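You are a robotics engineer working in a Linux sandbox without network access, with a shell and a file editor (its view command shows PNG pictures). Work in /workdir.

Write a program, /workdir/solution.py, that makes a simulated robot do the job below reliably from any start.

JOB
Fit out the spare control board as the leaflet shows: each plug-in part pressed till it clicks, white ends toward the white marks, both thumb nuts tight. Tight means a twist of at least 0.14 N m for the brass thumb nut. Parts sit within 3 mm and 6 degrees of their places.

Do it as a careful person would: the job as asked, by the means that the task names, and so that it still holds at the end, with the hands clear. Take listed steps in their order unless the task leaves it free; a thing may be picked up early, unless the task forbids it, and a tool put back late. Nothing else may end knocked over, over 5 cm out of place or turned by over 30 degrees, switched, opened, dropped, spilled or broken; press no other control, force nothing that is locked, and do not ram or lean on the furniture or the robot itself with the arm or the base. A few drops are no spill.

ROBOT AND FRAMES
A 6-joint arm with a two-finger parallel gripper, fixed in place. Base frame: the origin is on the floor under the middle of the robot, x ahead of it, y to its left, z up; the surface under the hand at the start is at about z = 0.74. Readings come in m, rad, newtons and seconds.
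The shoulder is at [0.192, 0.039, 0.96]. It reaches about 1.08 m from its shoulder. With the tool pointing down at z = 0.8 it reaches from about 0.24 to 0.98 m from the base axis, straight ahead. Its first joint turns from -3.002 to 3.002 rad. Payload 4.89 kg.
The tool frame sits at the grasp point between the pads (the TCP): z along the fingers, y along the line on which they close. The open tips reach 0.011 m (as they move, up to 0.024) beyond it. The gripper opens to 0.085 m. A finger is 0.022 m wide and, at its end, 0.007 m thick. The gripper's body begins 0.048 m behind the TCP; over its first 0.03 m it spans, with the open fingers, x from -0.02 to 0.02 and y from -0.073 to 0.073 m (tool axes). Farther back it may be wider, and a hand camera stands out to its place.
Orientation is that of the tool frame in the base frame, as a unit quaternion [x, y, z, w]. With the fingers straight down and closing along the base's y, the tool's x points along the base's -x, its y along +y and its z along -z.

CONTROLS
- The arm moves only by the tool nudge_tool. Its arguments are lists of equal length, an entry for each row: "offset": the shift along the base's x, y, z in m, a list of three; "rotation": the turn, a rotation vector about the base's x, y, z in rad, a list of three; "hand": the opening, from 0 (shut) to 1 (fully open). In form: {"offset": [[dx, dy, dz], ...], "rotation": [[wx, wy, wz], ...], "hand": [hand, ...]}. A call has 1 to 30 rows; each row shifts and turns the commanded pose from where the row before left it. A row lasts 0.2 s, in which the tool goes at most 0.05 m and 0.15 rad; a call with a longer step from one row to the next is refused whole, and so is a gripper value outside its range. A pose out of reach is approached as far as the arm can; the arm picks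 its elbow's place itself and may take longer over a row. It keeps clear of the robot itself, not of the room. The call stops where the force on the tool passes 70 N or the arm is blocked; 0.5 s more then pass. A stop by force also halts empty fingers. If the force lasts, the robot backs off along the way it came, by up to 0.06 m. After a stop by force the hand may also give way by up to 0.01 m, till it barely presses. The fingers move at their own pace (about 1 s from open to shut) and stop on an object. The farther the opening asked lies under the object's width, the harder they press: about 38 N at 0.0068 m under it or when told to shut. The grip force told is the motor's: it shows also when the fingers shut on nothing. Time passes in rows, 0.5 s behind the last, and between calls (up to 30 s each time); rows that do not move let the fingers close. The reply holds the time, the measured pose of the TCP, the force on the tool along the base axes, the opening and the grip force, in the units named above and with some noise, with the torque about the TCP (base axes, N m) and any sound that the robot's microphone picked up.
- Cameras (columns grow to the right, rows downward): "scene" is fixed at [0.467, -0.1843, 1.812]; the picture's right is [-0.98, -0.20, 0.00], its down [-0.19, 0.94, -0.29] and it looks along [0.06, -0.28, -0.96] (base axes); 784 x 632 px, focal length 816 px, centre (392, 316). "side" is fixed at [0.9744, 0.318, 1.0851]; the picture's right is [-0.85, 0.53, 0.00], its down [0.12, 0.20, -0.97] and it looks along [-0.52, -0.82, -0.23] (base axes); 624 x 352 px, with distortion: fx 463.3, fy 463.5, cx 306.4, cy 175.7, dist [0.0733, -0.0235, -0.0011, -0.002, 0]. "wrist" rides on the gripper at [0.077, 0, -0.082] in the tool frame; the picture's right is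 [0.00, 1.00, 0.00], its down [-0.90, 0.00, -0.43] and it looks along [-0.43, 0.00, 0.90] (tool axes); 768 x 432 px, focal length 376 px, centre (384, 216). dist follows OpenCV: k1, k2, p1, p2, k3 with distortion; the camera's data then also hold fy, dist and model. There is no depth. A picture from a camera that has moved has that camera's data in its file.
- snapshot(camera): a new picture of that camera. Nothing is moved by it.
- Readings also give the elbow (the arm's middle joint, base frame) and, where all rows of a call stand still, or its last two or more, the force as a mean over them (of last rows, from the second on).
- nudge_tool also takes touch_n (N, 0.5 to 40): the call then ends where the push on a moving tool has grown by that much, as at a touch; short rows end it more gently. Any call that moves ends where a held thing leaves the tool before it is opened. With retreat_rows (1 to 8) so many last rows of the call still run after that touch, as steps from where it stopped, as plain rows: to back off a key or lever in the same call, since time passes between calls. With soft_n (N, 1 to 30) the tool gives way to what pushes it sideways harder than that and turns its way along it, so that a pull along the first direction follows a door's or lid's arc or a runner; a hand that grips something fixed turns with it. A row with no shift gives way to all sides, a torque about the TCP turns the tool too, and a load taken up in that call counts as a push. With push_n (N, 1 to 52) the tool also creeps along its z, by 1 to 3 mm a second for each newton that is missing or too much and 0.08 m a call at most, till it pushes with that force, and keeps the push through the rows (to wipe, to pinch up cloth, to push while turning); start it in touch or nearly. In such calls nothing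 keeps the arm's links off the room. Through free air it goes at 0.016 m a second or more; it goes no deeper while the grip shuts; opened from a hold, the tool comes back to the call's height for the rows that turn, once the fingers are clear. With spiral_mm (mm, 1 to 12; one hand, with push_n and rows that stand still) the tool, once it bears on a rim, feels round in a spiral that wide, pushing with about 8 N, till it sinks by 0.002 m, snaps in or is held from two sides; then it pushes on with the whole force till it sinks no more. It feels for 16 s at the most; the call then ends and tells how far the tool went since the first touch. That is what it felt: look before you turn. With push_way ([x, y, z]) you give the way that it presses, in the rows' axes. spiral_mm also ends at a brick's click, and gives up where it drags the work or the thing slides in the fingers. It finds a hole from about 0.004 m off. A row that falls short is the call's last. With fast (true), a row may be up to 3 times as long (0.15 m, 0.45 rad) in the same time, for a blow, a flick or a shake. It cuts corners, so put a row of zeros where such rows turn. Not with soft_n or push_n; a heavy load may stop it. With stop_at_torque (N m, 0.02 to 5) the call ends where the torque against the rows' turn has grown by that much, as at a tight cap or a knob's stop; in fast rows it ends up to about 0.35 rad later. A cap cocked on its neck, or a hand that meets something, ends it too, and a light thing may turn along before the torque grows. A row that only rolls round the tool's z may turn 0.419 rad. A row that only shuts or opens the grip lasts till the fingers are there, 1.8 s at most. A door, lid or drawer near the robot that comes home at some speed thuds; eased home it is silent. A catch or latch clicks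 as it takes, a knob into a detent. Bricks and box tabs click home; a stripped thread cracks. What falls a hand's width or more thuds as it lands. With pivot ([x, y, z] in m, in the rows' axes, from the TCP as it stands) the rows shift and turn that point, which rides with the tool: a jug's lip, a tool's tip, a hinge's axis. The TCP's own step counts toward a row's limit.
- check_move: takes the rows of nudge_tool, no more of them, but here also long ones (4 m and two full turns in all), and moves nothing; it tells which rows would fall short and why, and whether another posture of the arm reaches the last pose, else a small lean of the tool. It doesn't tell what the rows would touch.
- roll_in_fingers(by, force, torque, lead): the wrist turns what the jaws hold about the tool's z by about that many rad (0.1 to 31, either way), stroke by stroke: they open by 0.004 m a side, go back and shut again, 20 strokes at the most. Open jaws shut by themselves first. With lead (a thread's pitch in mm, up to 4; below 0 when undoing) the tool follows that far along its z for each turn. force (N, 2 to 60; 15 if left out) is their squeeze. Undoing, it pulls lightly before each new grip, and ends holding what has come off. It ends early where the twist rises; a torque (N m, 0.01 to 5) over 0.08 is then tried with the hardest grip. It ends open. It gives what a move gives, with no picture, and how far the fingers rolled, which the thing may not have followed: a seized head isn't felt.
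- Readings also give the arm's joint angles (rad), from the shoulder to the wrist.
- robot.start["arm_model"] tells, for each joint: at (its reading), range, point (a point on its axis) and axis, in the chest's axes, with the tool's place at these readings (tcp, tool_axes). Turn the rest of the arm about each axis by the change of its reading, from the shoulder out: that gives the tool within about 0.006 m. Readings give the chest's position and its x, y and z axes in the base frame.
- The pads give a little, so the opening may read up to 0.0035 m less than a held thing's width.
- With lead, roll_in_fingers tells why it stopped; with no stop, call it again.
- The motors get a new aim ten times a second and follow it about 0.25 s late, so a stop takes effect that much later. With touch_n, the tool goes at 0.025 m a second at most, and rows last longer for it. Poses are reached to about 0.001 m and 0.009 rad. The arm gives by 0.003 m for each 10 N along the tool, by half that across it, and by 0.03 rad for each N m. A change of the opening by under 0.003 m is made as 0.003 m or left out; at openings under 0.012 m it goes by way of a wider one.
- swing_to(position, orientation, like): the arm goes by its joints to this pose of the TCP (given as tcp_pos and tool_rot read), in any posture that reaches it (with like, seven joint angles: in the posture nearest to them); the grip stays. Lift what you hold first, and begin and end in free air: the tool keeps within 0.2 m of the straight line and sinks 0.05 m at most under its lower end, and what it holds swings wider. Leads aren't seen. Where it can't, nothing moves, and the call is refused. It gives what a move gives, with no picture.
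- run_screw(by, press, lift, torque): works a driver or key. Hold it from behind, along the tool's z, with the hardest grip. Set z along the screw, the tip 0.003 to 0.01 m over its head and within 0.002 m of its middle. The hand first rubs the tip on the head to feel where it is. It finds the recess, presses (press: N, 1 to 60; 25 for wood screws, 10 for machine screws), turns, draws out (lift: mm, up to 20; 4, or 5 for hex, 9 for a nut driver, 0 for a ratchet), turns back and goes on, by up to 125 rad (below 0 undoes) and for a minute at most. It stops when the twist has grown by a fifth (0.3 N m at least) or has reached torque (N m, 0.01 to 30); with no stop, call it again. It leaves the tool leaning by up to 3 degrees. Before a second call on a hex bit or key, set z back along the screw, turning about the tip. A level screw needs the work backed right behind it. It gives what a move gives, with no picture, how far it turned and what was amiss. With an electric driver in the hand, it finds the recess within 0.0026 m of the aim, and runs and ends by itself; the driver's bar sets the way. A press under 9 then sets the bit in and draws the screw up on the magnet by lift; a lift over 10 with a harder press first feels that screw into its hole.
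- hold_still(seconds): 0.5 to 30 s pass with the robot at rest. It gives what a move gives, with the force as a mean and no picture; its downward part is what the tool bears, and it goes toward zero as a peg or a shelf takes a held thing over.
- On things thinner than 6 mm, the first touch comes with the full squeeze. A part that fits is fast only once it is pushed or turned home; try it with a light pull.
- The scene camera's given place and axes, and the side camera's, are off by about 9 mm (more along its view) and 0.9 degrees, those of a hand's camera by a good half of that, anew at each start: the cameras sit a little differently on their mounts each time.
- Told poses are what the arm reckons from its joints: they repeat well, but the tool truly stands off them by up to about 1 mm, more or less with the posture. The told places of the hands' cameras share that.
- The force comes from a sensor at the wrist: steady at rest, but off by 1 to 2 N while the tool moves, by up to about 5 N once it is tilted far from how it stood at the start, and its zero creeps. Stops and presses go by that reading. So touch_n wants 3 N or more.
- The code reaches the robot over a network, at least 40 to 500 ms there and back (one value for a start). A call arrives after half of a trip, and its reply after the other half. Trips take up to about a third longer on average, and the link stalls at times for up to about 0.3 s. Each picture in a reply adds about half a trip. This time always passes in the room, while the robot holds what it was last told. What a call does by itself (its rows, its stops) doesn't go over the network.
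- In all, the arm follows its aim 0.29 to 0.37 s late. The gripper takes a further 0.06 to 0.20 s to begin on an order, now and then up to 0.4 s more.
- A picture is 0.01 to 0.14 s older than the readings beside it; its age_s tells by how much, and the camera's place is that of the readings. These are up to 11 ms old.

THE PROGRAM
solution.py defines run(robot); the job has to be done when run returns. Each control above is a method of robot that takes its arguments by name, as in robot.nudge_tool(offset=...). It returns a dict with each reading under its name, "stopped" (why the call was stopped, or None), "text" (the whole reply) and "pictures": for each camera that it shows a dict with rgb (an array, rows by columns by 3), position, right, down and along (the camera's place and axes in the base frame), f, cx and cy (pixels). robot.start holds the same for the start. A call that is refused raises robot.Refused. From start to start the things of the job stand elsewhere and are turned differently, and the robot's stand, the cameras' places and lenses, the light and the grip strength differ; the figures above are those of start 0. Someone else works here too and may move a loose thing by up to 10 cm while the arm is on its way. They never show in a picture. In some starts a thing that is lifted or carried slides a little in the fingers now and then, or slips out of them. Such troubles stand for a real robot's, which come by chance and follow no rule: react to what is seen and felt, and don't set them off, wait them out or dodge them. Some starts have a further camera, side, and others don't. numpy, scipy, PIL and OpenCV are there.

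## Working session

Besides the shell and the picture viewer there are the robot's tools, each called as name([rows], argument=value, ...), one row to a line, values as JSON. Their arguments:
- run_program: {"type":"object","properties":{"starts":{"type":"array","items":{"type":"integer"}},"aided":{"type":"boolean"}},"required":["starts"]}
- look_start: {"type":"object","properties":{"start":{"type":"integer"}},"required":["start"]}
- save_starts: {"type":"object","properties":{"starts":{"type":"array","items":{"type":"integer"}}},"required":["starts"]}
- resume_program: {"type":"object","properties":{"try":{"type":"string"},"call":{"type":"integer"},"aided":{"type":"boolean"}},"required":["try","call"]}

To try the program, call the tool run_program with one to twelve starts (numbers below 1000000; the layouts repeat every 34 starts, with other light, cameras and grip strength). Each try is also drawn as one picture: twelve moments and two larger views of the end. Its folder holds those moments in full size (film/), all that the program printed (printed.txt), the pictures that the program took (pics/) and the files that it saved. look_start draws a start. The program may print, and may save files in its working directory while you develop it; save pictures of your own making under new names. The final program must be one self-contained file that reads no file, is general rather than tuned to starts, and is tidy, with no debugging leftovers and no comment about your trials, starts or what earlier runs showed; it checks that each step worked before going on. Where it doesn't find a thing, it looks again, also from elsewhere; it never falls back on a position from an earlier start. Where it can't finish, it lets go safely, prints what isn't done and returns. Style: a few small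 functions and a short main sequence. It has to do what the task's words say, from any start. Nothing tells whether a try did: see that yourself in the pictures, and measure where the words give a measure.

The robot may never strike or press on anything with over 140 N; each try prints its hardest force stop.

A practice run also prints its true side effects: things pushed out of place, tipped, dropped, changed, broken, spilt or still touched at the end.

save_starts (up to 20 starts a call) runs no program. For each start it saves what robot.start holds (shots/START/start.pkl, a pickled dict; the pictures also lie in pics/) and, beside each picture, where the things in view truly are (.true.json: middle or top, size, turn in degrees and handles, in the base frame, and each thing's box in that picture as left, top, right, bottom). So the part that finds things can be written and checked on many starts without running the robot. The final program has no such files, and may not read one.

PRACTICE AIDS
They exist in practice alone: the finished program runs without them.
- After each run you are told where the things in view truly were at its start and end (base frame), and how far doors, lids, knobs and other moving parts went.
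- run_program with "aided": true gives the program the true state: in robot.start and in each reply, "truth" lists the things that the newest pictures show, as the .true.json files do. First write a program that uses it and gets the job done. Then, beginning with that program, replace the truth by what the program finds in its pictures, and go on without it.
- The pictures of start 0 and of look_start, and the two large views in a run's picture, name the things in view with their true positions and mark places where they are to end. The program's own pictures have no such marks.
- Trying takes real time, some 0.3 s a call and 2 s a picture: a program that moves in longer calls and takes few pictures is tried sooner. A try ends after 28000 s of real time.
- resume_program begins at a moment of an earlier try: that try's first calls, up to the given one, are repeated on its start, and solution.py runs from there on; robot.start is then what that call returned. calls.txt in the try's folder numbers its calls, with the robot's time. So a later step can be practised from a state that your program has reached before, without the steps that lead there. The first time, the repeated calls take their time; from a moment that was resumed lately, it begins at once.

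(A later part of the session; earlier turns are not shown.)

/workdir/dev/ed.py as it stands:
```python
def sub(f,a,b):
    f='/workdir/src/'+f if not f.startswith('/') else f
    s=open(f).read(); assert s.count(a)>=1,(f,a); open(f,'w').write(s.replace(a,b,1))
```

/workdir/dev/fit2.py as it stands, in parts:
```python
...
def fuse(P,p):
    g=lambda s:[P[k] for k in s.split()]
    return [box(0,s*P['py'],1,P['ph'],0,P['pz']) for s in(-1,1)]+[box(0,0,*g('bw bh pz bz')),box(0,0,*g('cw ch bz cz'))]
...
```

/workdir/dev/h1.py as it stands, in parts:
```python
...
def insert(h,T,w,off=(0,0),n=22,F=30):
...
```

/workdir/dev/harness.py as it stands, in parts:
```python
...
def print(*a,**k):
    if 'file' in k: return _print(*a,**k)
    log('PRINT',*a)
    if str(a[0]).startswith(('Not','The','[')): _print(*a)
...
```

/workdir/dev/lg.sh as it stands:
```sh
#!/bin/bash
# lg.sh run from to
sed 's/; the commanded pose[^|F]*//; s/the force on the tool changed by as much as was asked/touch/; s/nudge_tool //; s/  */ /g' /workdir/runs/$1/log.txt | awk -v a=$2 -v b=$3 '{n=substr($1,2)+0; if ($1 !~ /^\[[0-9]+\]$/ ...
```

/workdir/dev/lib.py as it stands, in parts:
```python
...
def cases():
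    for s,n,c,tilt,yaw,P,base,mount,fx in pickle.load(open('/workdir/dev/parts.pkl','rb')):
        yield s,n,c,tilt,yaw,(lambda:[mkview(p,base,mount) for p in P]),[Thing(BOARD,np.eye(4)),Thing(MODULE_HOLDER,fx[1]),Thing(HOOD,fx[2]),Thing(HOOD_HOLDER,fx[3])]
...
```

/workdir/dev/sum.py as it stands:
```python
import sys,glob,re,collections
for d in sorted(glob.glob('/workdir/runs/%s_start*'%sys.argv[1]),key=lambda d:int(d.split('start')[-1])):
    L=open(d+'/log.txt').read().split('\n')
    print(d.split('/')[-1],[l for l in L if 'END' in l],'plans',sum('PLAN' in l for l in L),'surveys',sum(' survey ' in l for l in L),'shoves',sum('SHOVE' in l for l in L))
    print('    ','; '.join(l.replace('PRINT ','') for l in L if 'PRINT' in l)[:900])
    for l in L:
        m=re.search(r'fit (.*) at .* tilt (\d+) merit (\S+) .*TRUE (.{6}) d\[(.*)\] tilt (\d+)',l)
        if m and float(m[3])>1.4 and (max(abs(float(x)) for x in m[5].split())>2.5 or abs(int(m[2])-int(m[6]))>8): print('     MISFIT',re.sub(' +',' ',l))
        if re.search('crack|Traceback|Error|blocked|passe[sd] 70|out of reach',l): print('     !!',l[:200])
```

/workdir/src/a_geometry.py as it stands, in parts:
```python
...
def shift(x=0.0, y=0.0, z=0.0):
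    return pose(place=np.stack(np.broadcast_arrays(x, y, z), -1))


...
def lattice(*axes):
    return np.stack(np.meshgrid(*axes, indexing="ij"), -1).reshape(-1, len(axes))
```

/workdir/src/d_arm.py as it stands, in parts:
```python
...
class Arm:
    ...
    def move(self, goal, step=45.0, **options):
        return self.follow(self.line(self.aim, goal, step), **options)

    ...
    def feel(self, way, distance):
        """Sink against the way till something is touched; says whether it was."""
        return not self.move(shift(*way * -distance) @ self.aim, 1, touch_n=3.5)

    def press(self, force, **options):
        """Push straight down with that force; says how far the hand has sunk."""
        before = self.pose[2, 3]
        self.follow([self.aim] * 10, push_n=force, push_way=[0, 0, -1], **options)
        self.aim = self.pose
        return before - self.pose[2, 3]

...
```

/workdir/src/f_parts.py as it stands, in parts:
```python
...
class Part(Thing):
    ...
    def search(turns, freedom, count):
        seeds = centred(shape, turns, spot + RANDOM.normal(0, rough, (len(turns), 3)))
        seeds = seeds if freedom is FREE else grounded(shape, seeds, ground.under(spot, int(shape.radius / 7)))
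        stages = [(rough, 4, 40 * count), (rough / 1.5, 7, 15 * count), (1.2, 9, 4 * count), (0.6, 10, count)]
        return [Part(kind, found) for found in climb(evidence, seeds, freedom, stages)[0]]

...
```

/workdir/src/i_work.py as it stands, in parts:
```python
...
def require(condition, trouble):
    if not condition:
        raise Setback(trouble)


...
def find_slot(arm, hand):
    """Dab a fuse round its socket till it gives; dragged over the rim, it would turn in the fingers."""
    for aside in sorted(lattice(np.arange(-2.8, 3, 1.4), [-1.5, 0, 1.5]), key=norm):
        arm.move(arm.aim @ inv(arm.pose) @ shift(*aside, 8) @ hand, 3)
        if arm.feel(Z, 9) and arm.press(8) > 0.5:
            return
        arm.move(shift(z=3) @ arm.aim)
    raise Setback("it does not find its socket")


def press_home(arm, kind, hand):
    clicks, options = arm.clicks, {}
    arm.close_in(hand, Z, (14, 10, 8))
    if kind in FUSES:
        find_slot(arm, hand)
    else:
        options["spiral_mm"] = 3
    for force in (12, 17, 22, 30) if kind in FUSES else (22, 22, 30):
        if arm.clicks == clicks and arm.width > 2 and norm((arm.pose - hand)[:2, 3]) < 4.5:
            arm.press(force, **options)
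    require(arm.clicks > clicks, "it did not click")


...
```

```bash
cd /workdir && cat > dev/merits.py <<'EOF'
import sys,glob,re,collections,numpy as np
T=collections.defaultdict(list); F=collections.defaultdict(list)
for run in sys.argv[1:]:
  for f in glob.glob('/workdir/runs/%s_start*/log.txt'%run):
    for l in open(f):
        m=re.search(r'\[(\d+)\] +fit (.*) at .* tilt (\d+) merit (\S+) .*TRUE (.{6}) d\[(.*)\] tilt (\d+)',l)
        if m:
            d=max(abs(float(x)) for x in m[6].split()); k=m[2].replace('red ','').replace('blue ','').replace('yellow ','')
            (T if d<4 else F)[k].append((float(m[4]),f.split('/')[-2]+':'+m[1]))
for k in T:
    print(k,len(T[k]),'true lowest',[(a,b) for a,b in sorted(T[k])[:4]],'\n    false',len(F[k]),sorted(F[k])[::-1][:4])
EOF
python3 dev/merits.py 018 022 026
cat > /tmp/e5.py <<'EOF'
import sys; sys.path.insert(0,'/workdir/dev')
from ed import sub
sub('i_work.py','''    for aside in sorted(lattice(np.arange(-2.8, 3, 1.4), [-1.5, 0, 1.5]), key=norm):
        arm.move(arm.aim @ inv(arm.pose) @ shift(*aside, 8) @ hand, 3)
        if arm.feel(Z, 9) and arm.press(8) > 0.5:
            return
        arm.move(shift(z=3) @ arm.aim)
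''','''    for aside in sorted(lattice(np.arange(-3, 4) * 0.9, [-1.2, 0, 1.2]), key=lambda xy: norm(xy * [1, 1.6])):
        arm.move(arm.aim @ inv(arm.pose) @ shift(*aside, 8) @ hand, 3)
        require(arm.feel(Z, 9), "it is not in the fingers")
        arm.press(8)
        if arm.press(13) > 0.5:
            return
        arm.move(shift(z=3.5) @ arm.aim)
''')
sub('i_work.py','(12, 17, 22, 30) if','(17, 22, 30) if')
EOF
python3 /tmp/e5.py
```

```text
hood 48 true lowest [(2.26, '022_start10:809'), (2.55, '026_start12:759'), (2.63, '026_start18:741'), (2.66, '026_start33:672')] 
    false 0 []
processor 30 true lowest [(2.53, '022_start16:67'), (3.49, '022_start10:62'), (3.59, '022_start27:67'), (3.61, '022_start14:412')] 
    false 8 [(1.27, '026_start33:62'), (1.02, '018_start6:76'), (0.73, '022_start16:61'), (0.69, '018_start6:62')]
relay 103 true lowest [(2.79, '026_start12:434'), (2.83, '018_start6:521'), (2.86, '026_start12:477'), (2.93, '018_start7:74')] 
    false 3 [(0.64, '022_start11:75'), (0.33, '026_start20:75'), (-0.2, '022_start11:87')]
thumb nut 118 true lowest [(2.92, '022_start19:78'), (3.08, '018_start3:854'), (3.42, '026_start23:84'), (3.55, '026_start12:78')] 
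    false 2 [(0.99, '026_start17:91'), (0.44, '026_start30:87')]
fuse 169 true lowest [(1.64, '018_start3:217'), (1.95, '026_start12:735'), (2.07, '026_start30:99'), (2.29, '022_start16:685')] 
    false 3 [(1.04, '018_start3:164'), (0.71, '018_start3:104'), (0.52, '022_start10:726')]
stepper driver 250 true lowest [(1.83, '022_start16:122'), (2.11, '018_start4:129'), (2.14, '026_start12:116'), (2.46, '018_start3:353')] 
    false 17 [(1.51, '026_start12:152'), (1.5, '026_start12:146'), (1.45, '026_start12:140'), (1.44, '026_start12:134')]
```

run_program(starts=[0,9,13,15,22,25,26,46], aided=true)

```text
start 0: the program ran to its end; ended at 2227 s after 902 calls; force stops 0; side effects: none; picture: runs/027_start0/film.png
truly, at the start (base frame, m): vented hood middle [0.327, -0.736, 0.767], turned -45.0 degrees; stepper driver middle [0.695, -0.555, 0.748], turned 136.0 degrees; stepper driver middle [0.784, -0.284, 0.748], turned 79.0 degrees; stepper driver middle [0.508, -0.38, 0.748], turned -121.0 degrees; stepper driver middle [0.614, -0.22, 0.748], turned 44.0 degrees; processor module middle [0.436, -0.395, 0.748], turned -85.0 degrees; orange relay middle [0.64, -0.583, 0.75], turned -83.0 degrees; orange relay middle [0.345, -0.421, 0.748], turned -149.0 degrees; red fuse middle [0.437, -0.687, 0.742], turned -17.0 degrees; blue fuse middle [0.604, -0.651, 0.742], turned 99.0 degrees; yellow fuse middle [0.476, -0.884, 0.742], turned 75.0 degrees; brass thumb nut middle [0.518, -0.703, 0.747], turned -76.0 degrees; brass thumb nut middle [0.616, -0.474, 0.759], turned 57.0 degrees; fuse and hood holder middle [0.348, -0.716, 0.756], turned -135.0 degrees
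truly, at the end (base frame, m): vented hood middle [0.558, -0.572, 0.789], turned 45.0 degrees; stepper driver middle [0.571, -0.559, 0.768], turned -135.0 degrees; stepper driver middle [0.518, -0.612, 0.768], turned -134.0 degrees; stepper driver middle [0.598, -0.532, 0.768], turned -134.0 degrees; stepper driver middle [0.544, -0.585, 0.768], turned -135.0 degrees; processor module middle [0.561, -0.462, 0.764], turned -135.0 degrees; orange relay middle [0.52, -0.503, 0.769], turned 46.0 degrees; orange relay middle [0.492, -0.531, 0.769], turned 46.0 degrees; red fuse middle [0.465, -0.558, 0.764], turned -135.0 degrees; blue fuse middle [0.445, -0.577, 0.764], turned -135.0 degrees; yellow fuse middle [0.427, -0.596, 0.764], turned -135.0 degrees; brass thumb nut middle [0.625, -0.505, 0.803], turned -14.0 degrees; brass thumb nut middle [0.491, -0.639, 0.803], turned 1.0 degrees; fuse and hood holder middle [0.348, -0.716, 0.756], turned -135.0 degrees; control board leaflet middle [0.736, -0.714, 0.873], turned -135.0 degrees; module holder middle [0.694, -0.369, 0.747], turned -135.0 degrees
truly, parts that move: light switch rocker turns from -7 (shut) to 7 (open) degrees: 7 at the start, 7 to 7 on the way, 7 at the end
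The board is fitted out.

start 9: the program ran to its end; ended at 1909 s after 715 calls; force stops 0; side effects: none; picture: runs/027_start9/film.png
truly, at the start (base frame, m): vented hood middle [0.48, 0.553, 0.767], turned 44.0 degrees; stepper driver middle [0.36, 0.824, 0.748], turned 22.0 degrees; stepper driver middle [0.256, 0.939, 0.748], turned 60.0 degrees; stepper driver middle [0.068, 0.721, 0.748], turned -180.0 degrees; stepper driver middle [0.419, 0.732, 0.748], turned -44.0 degrees; processor module middle [-0.102, 0.811, 0.748], turned 32.0 degrees; orange relay middle [-0.021, 0.76, 0.748], turned 146.0 degrees; orange relay middle [0.102, 0.629, 0.748], turned -28.0 degrees; red fuse middle [0.166, 0.676, 0.742], turned -2.0 degrees; blue fuse middle [0.32, 0.527, 0.742], turned -154.0 degrees; yellow fuse middle [0.181, 0.455, 0.742], turned 24.0 degrees; brass thumb nut middle [0.432, 0.675, 0.747], turned 162.0 degrees; brass thumb nut middle [0.264, 0.72, 0.759], turned 10.0 degrees
truly, at the end (base frame, m): vented hood middle [0.289, 0.769, 0.789], turned 135.0 degrees; stepper driver middle [0.276, 0.783, 0.768], turned -45.0 degrees; stepper driver middle [0.33, 0.729, 0.768], turned -45.0 degrees; stepper driver middle [0.249, 0.81, 0.768], turned -46.0 degrees; stepper driver middle [0.303, 0.756, 0.768], turned -45.0 degrees; processor module middle [0.179, 0.773, 0.763], turned -45.0 degrees; orange relay middle [0.248, 0.704, 0.769], turned 134.0 degrees; orange relay middle [0.22, 0.732, 0.769], turned 134.0 degrees; red fuse middle [0.275, 0.677, 0.764], turned -45.0 degrees; blue fuse middle [0.294, 0.658, 0.764], turned -45.0 degrees; yellow fuse middle [0.313, 0.639, 0.764], turned -46.0 degrees; brass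 thumb nut middle [0.222, 0.837, 0.803], turned -79.0 degrees; brass thumb nut middle [0.356, 0.703, 0.803], turned -91.0 degrees; fuse and hood holder middle [0.46, 0.573, 0.756], turned -46.0 degrees; control board leaflet middle [0.461, 0.929, 0.873], turned -45.0 degrees; module holder middle [0.086, 0.907, 0.747], turned -45.0 degrees
truly, parts that move: light switch rocker turns from -7 (shut) to 7 (open) degrees: 7 at the start, 7 to 7 on the way, 7 at the end
The board is fitted out.

start 13: the program ran to its end; ended at 1800 s after 707 calls; force stops 0; side effects: none; picture: runs/027_start13/film.png
truly, at the start (base frame, m): vented hood middle [0.579, 0.046, 0.767], turned 13.0 degrees; stepper driver middle [0.835, 0.602, 0.748], turned -176.0 degrees; stepper driver middle [0.557, 0.676, 0.748], turned 154.0 degrees; stepper driver middle [0.459, 0.361, 0.748], turned 50.0 degrees; stepper driver middle [0.361, 0.522, 0.748], turned -66.0 degrees; processor module middle [0.804, 0.699, 0.748], turned 92.0 degrees; orange relay middle [0.462, 0.304, 0.748], turned 19.0 degrees; orange relay middle [0.736, 0.398, 0.748], turned 170.0 degrees; red fuse middle [0.465, 0.423, 0.742], turned -38.0 degrees; blue fuse middle [0.539, 0.196, 0.742], turned -1.0 degrees; yellow fuse middle [0.734, 0.345, 0.742], turned 165.0 degrees; brass thumb nut middle [0.726, 0.286, 0.747], turned -126.0 degrees; brass thumb nut middle [0.763, 0.058, 0.747], turned -112.0 degrees; fuse and hood holder middle [0.573, 0.075, 0.756], turned -77.0 degrees; bar towel middle [0.743, -0.162, 0.76], its own corners [[0.703, -0.045, 0.741], [0.785, -0.121, 0.741], [0.737, -0.251, 0.741], [0.626, -0.198, 0.743]], 27% lying open
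truly, at the end (base frame, m): vented hood middle [0.648, 0.34, 0.789], turned -90.0 degrees; stepper driver middle [0.649, 0.322, 0.768], turned -90.0 degrees; stepper driver middle [0.649, 0.397, 0.768], turned -90.0 degrees; stepper driver middle [0.649, 0.359, 0.768], turned -90.0 degrees; stepper driver middle [0.649, 0.283, 0.768], turned -90.0 degrees; processor module middle [0.573, 0.42, 0.763], turned -90.0 degrees; orange relay middle [0.573, 0.362, 0.769], turned 90.0 degrees; orange relay middle [0.573, 0.322, 0.769], turned 90.0 degrees; red fuse middle [0.573, 0.284, 0.765], turned -90.0 degrees; blue fuse middle [0.573, 0.257, 0.764], turned 91.0 degrees; yellow fuse middle [0.573, 0.23, 0.764], turned -90.0 degrees; brass thumb nut middle [0.649, 0.435, 0.803], turned -69.0 degrees; brass thumb nut middle [0.649, 0.245, 0.803], turned -83.0 degrees; fuse and hood holder middle [0.573, 0.075, 0.756], turned -77.0 degrees; control board leaflet middle [0.869, 0.334, 0.873], turned -88.0 degrees; module holder middle [0.602, 0.58, 0.747], turned -90.0 degrees
truly, parts that move: light switch rocker turns from -7 (shut) to 7 (open) degrees: 7 at the start, 7 to 7 on the way, 7 at the end
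The board is fitted out.

start 15: the program ran to its end; ended at 1943 s after 832 calls; force stops 0; side effects: none; picture: runs/027_start15/film.png
truly, at the start (base frame, m): vented hood middle [0.42, 0.51, 0.767], turned 42.0 degrees; stepper driver middle [0.007, 0.675, 0.748], turned 108.0 degrees; stepper driver middle [0.201, 0.62, 0.748], turned -49.0 degrees; stepper driver middle [0.105, 0.597, 0.748], turned -46.0 degrees; stepper driver middle [0.088, 0.803, 0.748], turned 33.0 degrees; processor module middle [0.22, 0.918, 0.748], turned 152.0 degrees; orange relay middle [0.057, 0.717, 0.748], turned 59.0 degrees; orange relay middle [0.106, 0.665, 0.748], turned 82.0 degrees; red fuse middle [0.439, 0.421, 0.742], turned -18.0 degrees; blue fuse middle [0.412, 0.735, 0.742], turned 15.0 degrees; yellow fuse middle [0.131, 0.549, 0.742], turned 115.0 degrees; brass thumb nut middle [0.337, 0.857, 0.747], turned 146.0 degrees; brass thumb nut middle [0.216, 0.566, 0.747], turned -16.0 degrees
truly, at the end (base frame, m): vented hood middle [0.29, 0.77, 0.789], turned 135.0 degrees; stepper driver middle [0.303, 0.757, 0.768], turned -45.0 degrees; stepper driver middle [0.276, 0.783, 0.768], turned -46.0 degrees; stepper driver middle [0.249, 0.81, 0.768], turned -45.0 degrees; stepper driver middle [0.33, 0.729, 0.768], turned -45.0 degrees; processor module middle [0.179, 0.773, 0.763], turned -45.0 degrees; orange relay middle [0.248, 0.703, 0.769], turned 135.0 degrees; orange relay middle [0.22, 0.732, 0.769], turned -45.0 degrees; red fuse middle [0.275, 0.677, 0.764], turned -45.0 degrees; blue fuse middle [0.294, 0.658, 0.764], turned -45.0 degrees; yellow fuse middle [0.313, 0.639, 0.764], turned -44.0 degrees; brass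 thumb nut middle [0.222, 0.837, 0.803], turned 51.0 degrees; brass thumb nut middle [0.356, 0.703, 0.803], turned 71.0 degrees; fuse and hood holder middle [0.4, 0.531, 0.756], turned -48.0 degrees; control board leaflet middle [0.446, 0.932, 0.873], turned -43.0 degrees; module holder middle [0.086, 0.907, 0.747], turned -45.0 degrees
truly, parts that move: light switch rocker turns from -7 (shut) to 7 (open) degrees: 7 at the start, 7 to 7 on the way, 7 at the end
The board is fitted out.

start 22: the program ran to its end; ended at 5254 s after 2560 calls; force stops 46, the hardest at 105 N; side effects: gift towel was pushed out of place; picture: runs/027_start22/film.png
truly, at the start (base frame, m): vented hood middle [0.481, 0.053, 0.767], turned -16.0 degrees; stepper driver middle [0.843, 0.543, 0.748], turned -147.0 degrees; stepper driver middle [0.426, 0.361, 0.748], turned -112.0 degrees; stepper driver middle [0.661, 0.639, 0.748], turned -109.0 degrees; stepper driver middle [0.514, 0.441, 0.748], turned 158.0 degrees; processor module middle [0.338, 0.462, 0.748], turned -37.0 degrees; orange relay middle [0.413, 0.275, 0.748], turned 75.0 degrees; orange relay middle [0.732, 0.424, 0.748], turned 109.0 degrees; red fuse middle [0.735, 0.223, 0.742], turned -169.0 degrees; blue fuse middle [0.437, -0.056, 0.742], turned 32.0 degrees; yellow fuse middle [0.74, 0.179, 0.742], turned -80.0 degrees; brass thumb nut middle [0.632, 0.327, 0.762], turned -140.0 degrees; brass thumb nut middle [0.41, 0.22, 0.747], turned 171.0 degrees; fuse and hood holder middle [0.489, 0.081, 0.756], turned -106.0 degrees; bar towel middle [0.743, -0.212, 0.76], its own corners [[0.703, -0.095, 0.741], [0.785, -0.171, 0.741], [0.737, -0.301, 0.741], [0.626, -0.248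, 0.743]], 27% lying open
truly, at the end (base frame, m): vented hood middle [0.438, 0.043, 0.765], turned -43.0 degrees; stepper driver middle [0.845, 0.585, 0.748], turned -154.0 degrees; stepper driver middle [0.649, 0.309, 0.768], turned -90.0 degrees; stepper driver middle [0.649, 0.271, 0.768], turned -90.0 degrees; stepper driver middle [0.649, 0.347, 0.768], turned -90.0 degrees; processor module middle [0.573, 0.37, 0.763], turned -90.0 degrees; orange relay middle [0.573, 0.272, 0.769], turned 90.0 degrees; orange relay middle [0.573, 0.312, 0.769], turned 90.0 degrees; red fuse middle [0.997, -0.334, 0.749], turned -3.0 degrees; blue fuse middle [0.573, 0.207, 0.764], turned 90.0 degrees; yellow fuse middle [0.99, 0.152, 0.742], turned -3.0 degrees; brass thumb nut middle [0.367, 0.601, 0.747], turned -126.0 degrees; brass thumb nut middle [0.418, 0.25, 0.747], turned 152.0 degrees; bar towel middle [0.788, 0.134, 0.754], its own corners [[0.85, 0.248, 0.741], [0.86, 0.132, 0.741], [0.72, 0.102, 0.741], [0.663, 0.154, 0.743]], 26% lying open; control board leaflet middle [0.704, -0.159, 0.76], turned 171.0 degrees
truly, parts that move: light switch rocker turns from -7 (shut) to 7 (open) degrees: 7 at the start, 7 to 7 on the way, 7 at the end
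Not done: stepper driver, red fuse, yellow fuse, hood, thumb nut, thumb nut

start 25: the program ran to its end; ended at 1970 s after 874 calls; force stops 0; side effects: none; picture: runs/027_start25/film.png
truly, at the start (base frame, m): vented hood middle [0.594, 0.426, 0.767], turned 44.0 degrees; stepper driver middle [0.379, 0.793, 0.748], turned -146.0 degrees; stepper driver middle [0.298, 0.516, 0.748], turned 108.0 degrees; stepper driver middle [0.294, 0.968, 0.748], turned 173.0 degrees; stepper driver middle [0.307, 0.882, 0.748], turned 179.0 degrees; processor module middle [0.07, 0.504, 0.748], turned 132.0 degrees; orange relay middle [0.414, 0.732, 0.748], turned 99.0 degrees; orange relay middle [0.174, 0.582, 0.748], turned -23.0 degrees; red fuse middle [0.344, 0.365, 0.742], turned 2.0 degrees; blue fuse middle [0.56, 0.57, 0.742], turned -33.0 degrees; yellow fuse middle [0.5, 0.714, 0.742], turned 17.0 degrees; brass thumb nut middle [0.249, 0.607, 0.747], turned -119.0 degrees; brass thumb nut middle [0.281, 0.58, 0.747], turned -155.0 degrees
truly, at the end (base frame, m): vented hood middle [0.594, 0.426, 0.767], turned 44.0 degrees; stepper driver middle [0.382, 0.678, 0.768], turned -45.0 degrees; stepper driver middle [0.355, 0.704, 0.768], turned -45.0 degrees; stepper driver middle [0.365, 0.965, 0.748], turned 178.0 degrees; stepper driver middle [0.409, 0.651, 0.768], turned -45.0 degrees; processor module middle [0.285, 0.667, 0.763], turned -45.0 degrees; orange relay middle [0.354, 0.597, 0.769], turned -45.0 degrees; orange relay middle [0.326, 0.626, 0.769], turned 136.0 degrees; red fuse middle [0.381, 0.57, 0.764], turned -45.0 degrees; blue fuse middle [0.4, 0.552, 0.764], turned -45.0 degrees; yellow fuse middle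 [0.42, 0.533, 0.764], turned -45.0 degrees; brass thumb nut middle [0.249, 0.607, 0.747], turned -119.0 degrees; brass thumb nut middle [0.281, 0.58, 0.747], turned -155.0 degrees; fuse and hood holder middle [0.574, 0.446, 0.756], turned -46.0 degrees; control board leaflet middle [0.556, 0.824, 0.873], turned -45.0 degrees; module holder middle [0.192, 0.8, 0.747], turned -45.0 degrees
truly, parts that move: light switch rocker turns from -7 (shut) to 7 (open) degrees: 7 at the start, 7 to 7 on the way, 7 at the end
Not done: stepper driver, hood, thumb nut, thumb nut

start 26: the program ran to its end; ended at 1699 s after 675 calls; force stops 0; side effects: none; picture: runs/027_start26/film.png
truly, at the start (base frame, m): vented hood middle [0.569, 0.032, 0.767], turned 0.0 degrees; stepper driver middle [0.449, 0.315, 0.748], turned -122.0 degrees; stepper driver middle [0.622, 0.698, 0.748], turned -75.0 degrees; stepper driver middle [0.473, 0.466, 0.748], turned 48.0 degrees; stepper driver middle [0.721, 0.386, 0.748], turned 53.0 degrees; processor module middle [0.595, 0.507, 0.748], turned 108.0 degrees; orange relay middle [0.402, 0.627, 0.748], turned 168.0 degrees; orange relay middle [0.769, 0.654, 0.748], turned 44.0 degrees; red fuse middle [0.443, 0.364, 0.742], turned -151.0 degrees; blue fuse middle [0.719, 0.238, 0.742], turned 92.0 degrees; yellow fuse middle [0.555, 0.2, 0.749], turned -96.0 degrees; brass thumb nut middle [0.491, 0.228, 0.747], turned -4.0 degrees; brass thumb nut middle [0.708, 0.288, 0.747], turned -8.0 degrees; module holder middle [0.602, 0.58, 0.747], turned -90.0 degrees
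truly, at the end (base frame, m): vented hood middle [0.649, 0.34, 0.789], turned 90.0 degrees; stepper driver middle [0.649, 0.397, 0.768], turned -90.0 degrees; stepper driver middle [0.649, 0.283, 0.768], turned -90.0 degrees; stepper driver middle [0.649, 0.321, 0.768], turned -90.0 degrees; stepper driver middle [0.649, 0.359, 0.768], turned -90.0 degrees; processor module middle [0.573, 0.42, 0.763], turned -90.0 degrees; orange relay middle [0.573, 0.363, 0.769], turned 90.0 degrees; orange relay middle [0.573, 0.322, 0.769], turned 90.0 degrees; red fuse middle [0.573, 0.284, 0.764], turned -90.0 degrees; blue fuse middle [0.573, 0.257, 0.764], turned -90.0 degrees; yellow fuse middle [0.573, 0.23, 0.764], turned -90.0 degrees; brass thumb nut middle [0.649, 0.245, 0.803], turned 96.0 degrees; brass thumb nut middle [0.649, 0.435, 0.803], turned 4.0 degrees; control board leaflet middle [0.858, 0.361, 0.873], turned -91.0 degrees; fuse and hood holder middle [0.569, 0.061, 0.756], turned -90.0 degrees; module holder middle [0.602, 0.58, 0.747], turned -90.0 degrees
The board is fitted out.

start 46: the program ran to its end; ended at 1951 s after 684 calls; force stops 0; side effects: none; picture: runs/027_start46/film.png
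truly, at the start (base frame, m): vented hood middle [0.588, -0.05, 0.767], turned -1.0 degrees; stepper driver middle [0.645, 0.386, 0.748], turned -140.0 degrees; stepper driver middle [0.418, 0.447, 0.748], turned 166.0 degrees; stepper driver middle [0.434, 0.382, 0.748], turned 0.0 degrees; stepper driver middle [0.473, 0.213, 0.748], turned 141.0 degrees; processor module middle [0.452, 0.138, 0.748], turned 152.0 degrees; orange relay middle [0.438, 0.328, 0.748], turned 113.0 degrees; orange relay middle [0.536, 0.576, 0.748], turned -63.0 degrees; red fuse middle [0.779, -0.002, 0.742], turned -57.0 degrees; blue fuse middle [0.699, 0.137, 0.747], turned 9.0 degrees; yellow fuse middle [0.402, 0.053, 0.742], turned -6.0 degrees; brass thumb nut middle [0.61, 0.155, 0.759], turned 144.0 degrees; brass thumb nut middle [0.596, 0.29, 0.759], turned 94.0 degrees; fuse and hood holder middle [0.589, -0.021, 0.756], turned -91.0 degrees; bar towel middle [0.743, -0.262, 0.76], its own corners [[0.703, -0.145, 0.741], [0.785, -0.222, 0.741], [0.737, -0.351, 0.741], [0.626, -0.298, 0.743]], 27% lying open
truly, at the end (base frame, m): vented hood middle [0.649, 0.241, 0.789], turned -90.0 degrees; stepper driver middle [0.649, 0.259, 0.768], turned -90.0 degrees; stepper driver middle [0.649, 0.183, 0.768], turned -90.0 degrees; stepper driver middle [0.649, 0.221, 0.768], turned -90.0 degrees; stepper driver middle [0.649, 0.297, 0.768], turned -90.0 degrees; processor module middle [0.573, 0.32, 0.763], turned -90.0 degrees; orange relay middle [0.573, 0.262, 0.769], turned -91.0 degrees; orange relay middle [0.573, 0.222, 0.769], turned 90.0 degrees; red fuse middle [0.573, 0.184, 0.764], turned -90.0 degrees; blue fuse middle [0.573, 0.157, 0.764], turned -90.0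 degrees; yellow fuse middle [0.573, 0.13, 0.764], turned -90.0 degrees; brass thumb nut middle [0.649, 0.335, 0.803], turned 125.0 degrees; brass thumb nut middle [0.649, 0.145, 0.803], turned 14.0 degrees; fuse and hood holder middle [0.589, -0.021, 0.756], turned -91.0 degrees; control board leaflet middle [0.845, 0.299, 0.873], turned -89.0 degrees; bar towel middle [0.743, -0.262, 0.76], its own corners [[0.703, -0.145, 0.741], [0.785, -0.222, 0.741], [0.737, -0.351, 0.741], [0.626, -0.298, 0.743]], 27% lying open
truly, parts that move: light switch rocker turns from -7 (shut) to 7 (open) degrees: 7 at the start, 7 to 7 on the way, 7 at the end
The board is fitted out.
```

```bash
cd /workdir && python3 dev/sum.py 027 | cut -c1-600; cat > dev/fuse.sh <<'EOF'
#!/bin/bash
for d in /workdir/runs/$1_start*; do echo -n "== ${d##*start}"; sed 's/  */ /g' $d/log.txt | awk '/PLAN/{p=($0~/fuse.*SEAT/); if(p){printf "\n%s %s ",$1,$3; for(i=1;i<=NF;i++) if($i=="->") printf "%s:",$(i+1)}} p&&/ press [0-9]/&&$3!=8{printf " %s:%s",$3,$5} p&&/snap/{printf " SNAP"} p&&/press_home/{match($0,/\[[^\[]*\]$/); printf " at%s",substr($0,RSTART)} p&&/PRINT/{printf " FAIL"}'; echo; done
EOF
chmod +x dev/fuse.sh; dev/fuse.sh 027
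```

```text
027_start0 ['[902] END cpu 133 real 1039 rss 605'] plans 34 surveys 5 shoves 1
     [207] stepper driver: it was lost on the way; [550] blue fuse: it was lost on the way; [700] thumb nut: it was lost on the way; [729] thumb nut: it did not come up; [748] thumb nut: it did not come up; [792] thumb nut: it did not come up; [810] thumb nut: it did not come up; [902] The board is fitted out.
027_start9 ['[715] END cpu 113 real 914 rss 592'] plans 25 surveys 1 shoves 0
     [598] yellow fuse: it did not click; [715] The board is fitted out.
027_start13 ['[707] END cpu 116 real 912 rss 594'] plans 26 surveys 2 shoves 1
     [182] stepper driver: it was lost on the way; [524] blue fuse: it was lost on the way; [615] hood: it has slid in the fingers; [707] The board is fitted out.
027_start15 ['[832] END cpu 137 real 951 rss 582'] plans 33 surveys 4 shoves 1
     [182] stepper driver: it was lost on the way; [438] relay: it did not come up; [483] relay: it was lost on the way; [511] relay: it did not come up; [832] The board is fitted out.
027_start22 ['[2560] END cpu 651 real 2615 rss 719'] plans 56 surveys 34 shoves 25
     [245] stepper driver: it does not lie where it did; [256] stepper driver: it does not lie where it did; [729] stepper driver: it does not lie where it did; [809] stepper driver: it does not lie where it did; [819] stepper driver: it does not lie where it did; [1097] stepper driver: it does not lie where it did; [1363] stepper driver: it does not lie where it did; [1374] stepper driver: it does not lie where it did; [1655] stepper driver: it does not lie where it did; [1681] stepper driver: it does not lie where it did; [1692] stepper driver: it does not lie where it did; [1926] processor:
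     MISFIT [130] fit stepper driver at [ 172. -208.5 26.8] tilt 179 merit 1.62 off 10 TRUE brass d[-101.6 12. -19.2] tilt 0
     MISFIT [253] fit stepper driver at [ 171.5 -208.7 26.8] tilt 179 merit 1.67 off 1 TRUE brass d[-101.1 12.1 -19.2] tilt 0
     MISFIT [265] fit stepper driver at [ 171.7 -209.2 26.8] tilt 179 merit 1.52 off 18 TRUE brass d[-101.2 12.7 -19.2] tilt 0
     MISFIT [352] fit stepper driver at [ 182. -171.6 26.8] tilt 179 merit 1.53 off 11 TRUE vented d[55.4 46.1 0.7] tilt 0
     MISFIT [364] fit stepper driver at [223.1 -38.9 26.8] tilt 179 merit 1.56 off 10 TRUE vented d[ 14.3 -86.6 0.7] tilt 0
     MISFIT [426] fit stepper driver at [ 198. -110.8 26.8] tilt 179 merit 1.48 off 21 TRUE vented d[ 39.4 -14.7 0.7] tilt 0
     !! [499]     nudge_tool out of reach, approached as far as the arm can: row 11 (row 11: joint 3 at its end (1 is at the shoulder) F [ 0.1 -0.2 -0.8] w 38.6
     MISFIT [707] fit stepper driver at [209.6 -81.9 26.8] tilt 180 merit 1.65 off 11 TRUE vented d[ 27.8 -43.5 0.7] tilt 0
     MISFIT [753] fit stepper driver at [ 172. -193.2 26.8] tilt 179 merit 1.56 off 14 TRUE vented d[65.4 67.8 0.7] tilt 0
     MISFIT [767] fit stepper driver at [207.5 -97.3 26.8] tilt 179 merit 1.45 off 9 TRUE vented d[ 29.9 -28.2 0.7] tilt 0
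     MISFIT [817] fit stepper driver at [ 171.8 -193.4 26.8] tilt 179 merit 1.78 off 10 TRUE vented d[65.6 67.9 0.7] tilt 0
     MISFIT [827] fit stepper driver at [ 171.3 -193.3 26.8] tilt 179 merit 1.50 off 21 TRUE vented d[66.1 67.8 0.7] tilt 0
     MISFIT [851] fit stepper driver at [220.7 -32.5 26.8] tilt 179 merit 1.48 off 8 TRUE vented d[ 16.7 -92.9 0.7] tilt 0
     MISFIT [908] fit stepper driver at [ 192. -121.7 26.8] tilt 179 merit 1.52 off 8 TRUE vented d[45.4 -3.8 0.7] tilt 0
     MISFIT [920] fit stepper driver at [211.5 -69.2 26.8] tilt 179 merit 1.66 off 17 TRUE vented d[ 25.9 -56.3 0.7] tilt 0
     MISFIT [982] fit stepper driver at [ 181. -197.7 26.8] tilt 180 merit 1.77 off 18 TRUE vented d[56.4 72.2 0.7] tilt 0
     MISFIT [1002] fit stepper driver at [340.5 273.7 10.2] tilt 117 merit 1.66 off 12 TRUE yellow d[-235.2 -77.2 -8.3] tilt 87
     !! [1058]     nudge_tool out of reach, approached as far as the arm can: row 11 (row 11: joint 3 at its end (1 is at the shoulder) F [ 0.1  1.7 -0.8] w 34.3
     MISFIT [1067] fit stepper driver at [208.3 -87.5 26.8] tilt 179 merit 1.58 off 10 TRUE vented d[ 29.1 -37.9 0.7] tilt 0
     MISFIT [1095] fit stepper driver at [495.5 237. 12.8] tilt 179 merit 1.70 off 17 TRUE yellow d[-430.1 -47.5 -10. ] tilt 90
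     !! [1127]     nudge_tool the forearm leant on something, up to 79 N|hardest press of base, trunk or arm so far: 78 N|stopped in row 26: the arm was blocked (forearm on something outside) F [-1.4  1.3  0.
     !! [1130]     nudge_tool the forearm leant on something, up to 100 N|hardest press of base, trunk or arm so far: 97 N|stopped in row 14: the arm was blocked (forearm on something outside) F [-0.9  0.4 -0
     MISFIT [1233] fit stepper driver at [ 193.7 -134.4 26.8] tilt 179 merit 1.59 off 11 TRUE vented d[43.7 9. 0.7] tilt 0
     MISFIT [1239] fit stepper driver at [ 180.7 -181.3 26.8] tilt 179 merit 1.46 off 9 TRUE vented d[56.7 55.9 0.7] tilt 0
     MISFIT [1352] fit stepper driver at [ 173. -216.5 26.8] tilt 179 merit 1.79 off 11 TRUE vented d[56.4 72.1 1.8] tilt 0
     MISFIT [1371] fit stepper driver at [ 173.8 -216.1 26.8] tilt 179 merit 2.07 off 13 TRUE vented d[55.6 71.6 0.8] tilt 0
     MISFIT [1382] fit stepper driver at [ 175.9 -213.2 28.9] tilt 179 merit 2.27 off 17 TRUE vented d[53.5 68.7 -1.3] tilt 0
     MISFIT [1396] fit stepper driver at [ 159.2 -224.8 26.6] tilt 179 merit 1.46 off 10 TRUE brass d[-88.8 28.2 -19. ] tilt 0
     MISFIT [1422] fit stepper driver at [208.6 -68. 26.8] tilt 180 merit 1.48 off 22 TRUE vented d[ 20.8 -76.5 0.8] tilt 0
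     MISFIT [1478] fit stepper driver at [362.2 363. 12.8] tilt 179 merit 1.44 off 15 TRUE red fu d[39. 28.6 -4.3] tilt 177
     !! [1494]     nudge_tool out of reach, approached as far as the arm can: row 8 (row 8: joint 3 at its end (1 is at the shoulder)|hardest press of base, trunk or arm so far: 97 N F [ 0.2 -0.6  1.3] w 39.4
     MISFIT [1529] fit stepper driver at [ 174. -213.1 26.8] tilt 179 merit 1.62 off 16 TRUE vented d[55.4 68.6 0.8] tilt 0
     MISFIT [1535] fit stepper driver at [213. -63.2 26.8] tilt 179 merit 1.68 off 22 TRUE vented d[ 16.4 -81.3 0.8] tilt 0
     !! [1607]     nudge_tool out of reach, approached as far as the arm can: row 11 (row 11: joint 3 at its end (1 is at the shoulder)|hardest press of base, trunk or arm so far: 97 N F [-1.   1.5 -1.2] w 39
     MISFIT [1614] fit stepper driver at [ 181.6 -161.5 26.8] tilt 179 merit 1.51 off 18 TRUE vented d[47.8 17.1 0.8] tilt 0
     MISFIT [1621] fit stepper driver at [ 166.2 -216. 26.8] tilt 179 merit 1.63 off 8 TRUE vented d[63.2 71.5 0.8] tilt 0
     MISFIT [1628] fit stepper driver at [212.6 -80.9 26.8] tilt 179 merit 1.54 off 6 TRUE vented d[ 16.8 -63.6 0.8] tilt 0
     MISFIT [1664] fit stepper driver at [ 166.3 -215.8 26.8] tilt 179 merit 1.79 off 7 TRUE vented d[57.1 75.4 0.7] tilt 0
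     MISFIT [1678] fit stepper driver at [ 167.7 -190.2 19.5] tilt 180 merit 1.72 off 6 TRUE vented d[46.7 76.7 9.9] tilt 25
     MISFIT [1690] fit stepper driver at [ 168. -190.4 20.4] tilt 179 merit 1.67 off 25 TRUE vented d[46.4 77. 9.1] tilt 25
     MISFIT [1700] fit stepper driver at [ 171.9 -169.6 26.8] tilt 179 merit 2.22 off 22 TRUE vented d[42.5 56.1 2.7] tilt 25
     !! [1907]     nudge_tool out of reach, approached as far as the arm can: row 9 (row 9: joint 3 at its end (1 is at the shoulder)|hardest press of base, trunk or arm so far: 97 N F [-1.   1.2 -0.3] w 39.4
     !! [2181]     nudge_tool out of reach, approached as far as the arm can: row 11 (row 11: joint 3 at its end (1 is at the shoulder)|hardest press of base, trunk or arm so far: 97 N F [-0.4  0.3 -0.1] w 36
027_start25 ['[874] END cpu 314 real 1058 rss 606'] plans 43 surveys 4 shoves 23
     [314] stepper driver: the way to it is barred; [367] stepper driver: the fingers find no room at it; [459] stepper driver: the fingers find no room at it; [467] stepper driver: the fingers find no room at it; [475] stepper driver: the fingers find no room at it; [483] stepper driver: the fingers find no room at it; [491] stepper driver: the fingers find no room at it; [499] stepper driver: the fingers find no room at it; [507] stepper driver: the fingers find no room at it; [515] stepper driver: the fingers find no room at it; [523] stepper driver: the fingers find no room at it; [531] st
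     MISFIT [134] fit stepper driver at [300.7 130.1 27.9] tilt 180 merit 1.44 off 11 TRUE vented d[ 7.3 -115.2 0. ] tilt 0
     !! [314]     nudge_tool out of reach, approached as far as the arm can: row 19 (row 19: joint 3 at its end (1 is at the shoulder) F [-0.2  0.4 -0.1] w 30.8
     !! [316]     nudge_tool out of reach, approached as far as the arm can: row 3 (row 3: joint 3 at its end (1 is at the shoulder) F [-0.4  0.  -0.4] w 34.8
     MISFIT [345] fit stepper driver at [163.1 369.6 10.5] tilt 179 merit 1.41 off 23 TRUE yellow d[-125.1 -217.1 -7.8] tilt 87
     MISFIT [376] fit stepper driver at [165.4 370.4 12.8] tilt 179 merit 2.02 off 15 TRUE yellow d[-127.3 -217.9 -10. ] tilt 87
     MISFIT [384] fit stepper driver at [ 92.3 369.8 12.8] tilt 179 merit 1.81 off 9 TRUE yellow d[ -54.3 -217.3 -10. ] tilt 87
     MISFIT [395] fit stepper driver at [171.2 370. 10.6] tilt 179 merit 1.44 off 16 TRUE yellow d[-133.2 -217.5 -7.8] tilt 87
027_start26 ['[675] END cpu 114 real 849 rss 647'] plans 25 surveys 1 shoves 1
     [461] blue fuse: the jaws did not close on it squarely; [477] blue fuse: the jaws did not close on it squarely; [675] The board is fitted out.
027_start46 ['[684] END cpu 108 real 888 rss 596'] plans 25 surveys 1 shoves 0
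     [684] The board is fitted out.
== 0
[493] red -20: 13:1.4 SNAP 17:3.9 at[-0.1 0.4 -0.7]
[540] blue -20: FAIL
[569] blue -29: 13:1.3 SNAP 17:4.0 at[ 0.5 0. -0.1]
[615] yellow -20: 13:0.6 17:2.0 SNAP 22:3.1 at[-0.2 0.4 -1.1]
== 13
[450] red -40: 13:0.5 17:0.0 22:1.4 SNAP 30:9.6 at[ 0.6 0.7 -6.6]
[514] blue -29: FAIL
[533] blue -9: 13:0.5 17:0.0 SNAP 22:8.8 at[ 0.4 1. -4.4]
[581] yellow -20: 13:0.5 17:0.0 SNAP 22:6.4 at[ 0.7 0.6 -2.2]
== 15
[660] red -20: 13:1.3 SNAP 17:4.0 at[-0.9 0.4 -0.8]
[706] blue -20: 13:1.9 SNAP 17:3.5 at[-0.1 0.2 -0.2]
[729] yellow -29: 13:2.0 SNAP 17:3.6 at[ 0.2 0.6 -0.2]
== 22
[2230] blue -20: 13:0.4 13:1.9 SNAP 17:3.7 at[-0.8 0.2 -0.5]
== 25
[756] red -29: 13:2.2 SNAP 17:3.1 at[-0.1 0.2 -0.1]
[804] blue -20: 13:2.1 SNAP 17:3.0 at[-0.1 0.5 -0.7]
[850] yellow -20: 13:1.8 SNAP 17:3.5 at[ 0.2 0.6 -0.5] FAIL
== 26
[430] red -40: 13:2.0 SNAP 17:3.5 at[-0.1 0.1 -0.9]
[509] blue -20: 13:1.4 SNAP 17:4.0 at[-0.4 0.4 -1.3]
[547] yellow -29: 13:0.2 13:1.9 SNAP 17:3.6 at[-0.1 -0.1 -0.2]
== 46
[490] red -20: 13:1.9 SNAP 17:3.7 at[ 0.3 1. -0.4]
[537] blue -20: 13:1.8 SNAP 17:3.5 at[-0.3 0.8 0.1]
[583] yellow -20: 13:0.7 SNAP 17:4.4 at[0.5 0.7 0.2]
== 9
[497] red -40: 13:1.6 SNAP 17:3.6 at[ 0.5 0.9 -0.8]
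[544] blue -20: 13:1.7 SNAP 17:3.7 at[ 0. 1.1 -0.8]
[567] yellow -29: 13:0.3 13:0.3 13:0.8 17:1.2 22:9.8 30:0.5 FAIL
[613] yellow -29: 13:1.8 SNAP 17:3.7 at[ 0.1 1.2 -0.8]
```

```bash
cd /workdir; dev/lg.sh 027_start22 0 300 | grep -v "close_in\|seat shift\|grip w\|stopped in row" | cut -c1-150 | head -70
```

```text
[18] cal True base [ 290.7 -608. -738.5] fingers [-0.2 -0.2 0.3] mount [6.2 3.1 2.1] cpu 5
[48] survey 15 0
[48] fixtures [([-152.0, 170.0], 2), ([-240.0, -5.0], 0), ([209.0, -117.0], -16)] cpu 24
[48] cloths [(array([396., 53., 0.]), array([520., 205., 80.]))]
[54] fit hood at [ 236.9 -125.7 28. ] tilt 0 merit 3.41 off 31 TRUE vented d[ 0.5 0.2 -0.4] tilt 0
[60] fit processor at [-171.7 -268.9 8. ] tilt 0 merit 4.20 off 8 TRUE proces d[0.2 0.3 0.7] tilt 0
[66] fit relay at [ 15.4 -193.7 8.5] tilt 89 merit 3.84 off 5 TRUE orange d[-0. 0.2 0.1] tilt 90
[72] fit relay at [-133.4 124.8 8.5] tilt 89 merit 3.88 off 4 TRUE orange d[-0.3 0.6 -0.6] tilt 90
[78] fit thumb nut at [ 70. -196.8 6.7] tilt 0 merit 4.93 off 2 TRUE brass d[0.4 0.3 0.9] tilt 0
[84] fit thumb nut at [-37.2 25.6 21.5] tilt 0 merit 3.86 off 3 TRUE brass d[ 0.6 -0.1 0.6] tilt 1
[90] fit red fuse at [ 67.5 128.6 2.2] tilt 87 merit 3.74 off 6 TRUE red fu d[-0.1 -0.1 -0.2] tilt 87
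[96] fit blue fuse at [ 345.8 -169.9 2.2] tilt 87 merit 3.89 off 6 TRUE blue f d[0.6 0.4 0.5] tilt 87
[102] fit yellow fuse at [110.8 133. 2.2] tilt 87 merit 3.84 off 6 TRUE yellow d[ 0.6 0.4 -0.2] tilt 87
[109] fit stepper driver at [-349. 53.6 8.4] tilt 96 merit 3.42 off 3 TRUE steppe d[ 0.3 0.8 -0.4] tilt 96
[116] fit stepper driver at [-150.8 -93.1 8.4] tilt 95 merit 3.77 off 3 TRUE steppe d[ 0.2 0.5 -0. ] tilt 96
[122] fit stepper driver at [ -70. -181.4 8.4] tilt 96 merit 3.73 off 4 TRUE steppe d[-0.6 0.8 0.2] tilt 96
[124] inspect NO stepper driver [ 184. -153. 21.]
[130] fit stepper driver at [ 172. -208.5 26.8] tilt 179 merit 1.62 off 10 TRUE brass d[-101.6 12. -19.2] tilt 0
[132] inspect NO stepper driver [212. 373. 7.]
[134] inspect NO stepper driver [170. 373. 7.]
[140] fit stepper driver at [232.7 -33.2 20.2] tilt 143 merit 0.75 off 9 TRUE vented d[ 4.7 -92.2 7.3] tilt 0
[140] stock 13 cpu 58 real 261 rss 475
[140] PLAN thumb nut [-37. 26. 22.] tilt 0 pick +29 w22+12 -> +29 +12 rest0 [-310. -240.] tip [-3.8 -1.6 7.9]
[142] track 0.2 shift [-0.1 -0.2 0. ] TRUE brass d[0.7 0.1 0.6] tilt 1
[150] track 0.0 shift [ 0. 0. -0.] TRUE brass d[-0.3 0.2 0.7] tilt 2
[162] fit thumb nut at [-310.3 -239.7 6.8] tilt 0 merit 5.23 off 2 TRUE brass d[-0.3 0.1 0.8] tilt 0
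[162] PLAN stepper driver [-151. -93. 8.] tilt 95 pick -35 w23+5 -> +59 +12 rest0 [-120. -130.] tip [-1.5 -0. 11.9]
[164] track 0.4 shift [ 0.2 -0.3 -0.3] TRUE steppe d[0. 0.8 0.3] tilt 96
[172] track 0.4 shift [-0.4 0. -0.3] TRUE steppe d[-0.1 0.2 -0.7] tilt 1
[184] fit stepper driver at [-120.4 -130.1 12.8] tilt 0 merit 3.95 off 7 TRUE steppe d[-0.2 0.6 0.6] tilt 0
[184] PLAN stepper driver [-120. -130. 13.] tilt 0 pick +0 w23+12 -> +0 +12 SEAT [-57. 42.] tip [ 0. -0. 7.9]
[186] track 0.5 shift [-0.3 0.3 0.2] TRUE steppe d[0.1 0.3 0.5] tilt 0
[194] track 0.1 shift [ 0.1 -0. 0. ] TRUE steppe d[-0.6 1.1 -0.2] tilt 1
[198] press_home at [ 0.6 -0.5 -1.3]
[202] track 0.5 shift [-0.2 -0.5 -0.1] TRUE steppe d[0.6 1. 0.4] tilt 0
[202] PLAN stepper driver [ -70. -181. 8.] tilt 96 pick -36 w23+12 -> +59 +12 rest0 [ -80. -170.] tip [-1.5 0. 11.9]
[204] track 0.5 shift [-0.1 0.3 0.4] TRUE steppe d[-0.5 0.5 -0.2] tilt 96
[213] track 0.0 shift [ 0. 0. -0.] TRUE steppe d[ 0.3 1. -0.1] tilt 1
[225] fit stepper driver at [ -79.9 -170.5 12.8] tilt 0 merit 4.15 off 7 TRUE steppe d[0.3 0.9 0.7] tilt 0
[225] PLAN stepper driver [ -80. -170. 13.] tilt 0 pick +0 w23+12 -> +0 +12 SEAT [-19. 42.] tip [-0. -0. 7.8]
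[227] track 0.3 shift [ 0.3 -0. 0.1] TRUE steppe d[0. 0.9 0.6] tilt 0
[235] track 0.0 shift [ 0. -0. 0.] TRUE steppe d[0.4 0.4 0.1] tilt 0
[239] press_home at [ 0.9 -0.4 -1.1]
[243] track 0.3 shift [-0.1 -0.3 -0. ] TRUE steppe d[0.5 0.9 0.4] tilt 0
[243] PLAN stepper driver [ 172. -209. 27.] tilt 179 pick -40 w23+12 -> +43 +12 rest96 [ -67. -170.] tip [-1.7 -0. 16.7]
[245] track inf shift [0. 0. 0.] TRUE brass d[-101.6 12. -19.2] tilt 0
[245] PRINT stepper driver: it does not lie where it did
[253] fit stepper driver at [ 171.5 -208.7 26.8] tilt 179 merit 1.67 off 1 TRUE brass d[-101.1 12.1 -19.2] tilt 0
[253] PLAN stepper driver [ 171. -209. 27.] tilt 179 pick -40 w23+12 -> +43 +12 rest96 [ -67. -170.] tip [-0.4 0. 13.6]
[256] track inf shift [0. 0. 0.] TRUE brass d[-101.1 12.1 -19.2] tilt 0
[256] PRINT stepper driver: it does not lie where it did
[265] fit stepper driver at [ 171.7 -209.2 26.8] tilt 179 merit 1.52 off 18 TRUE brass d[-101.2 12.7 -19.2] tilt 0
[273] survey 4 0
[275] inspect NO stepper driver [ 170. -201. 21.]
[277] inspect NO stepper driver [ 184. -157. 21.]
[283] fit stepper driver at [230. -43.7 25.5] tilt 179 merit 0.64 off 14 TRUE vented d[ 7.4 -81.8 2.1] tilt 0
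[289] fit stepper driver at [163.4 2.4 10.2] tilt 117 merit 0.74 off 10 TRUE yellow d[-52.1 131. -8.2] tilt 87
[296] fit stepper driver at [-57.8 41.6 25.2] tilt 12 merit 0.61 off 17 TRUE steppe d[1.2 0.9 2.9] tilt 0
```

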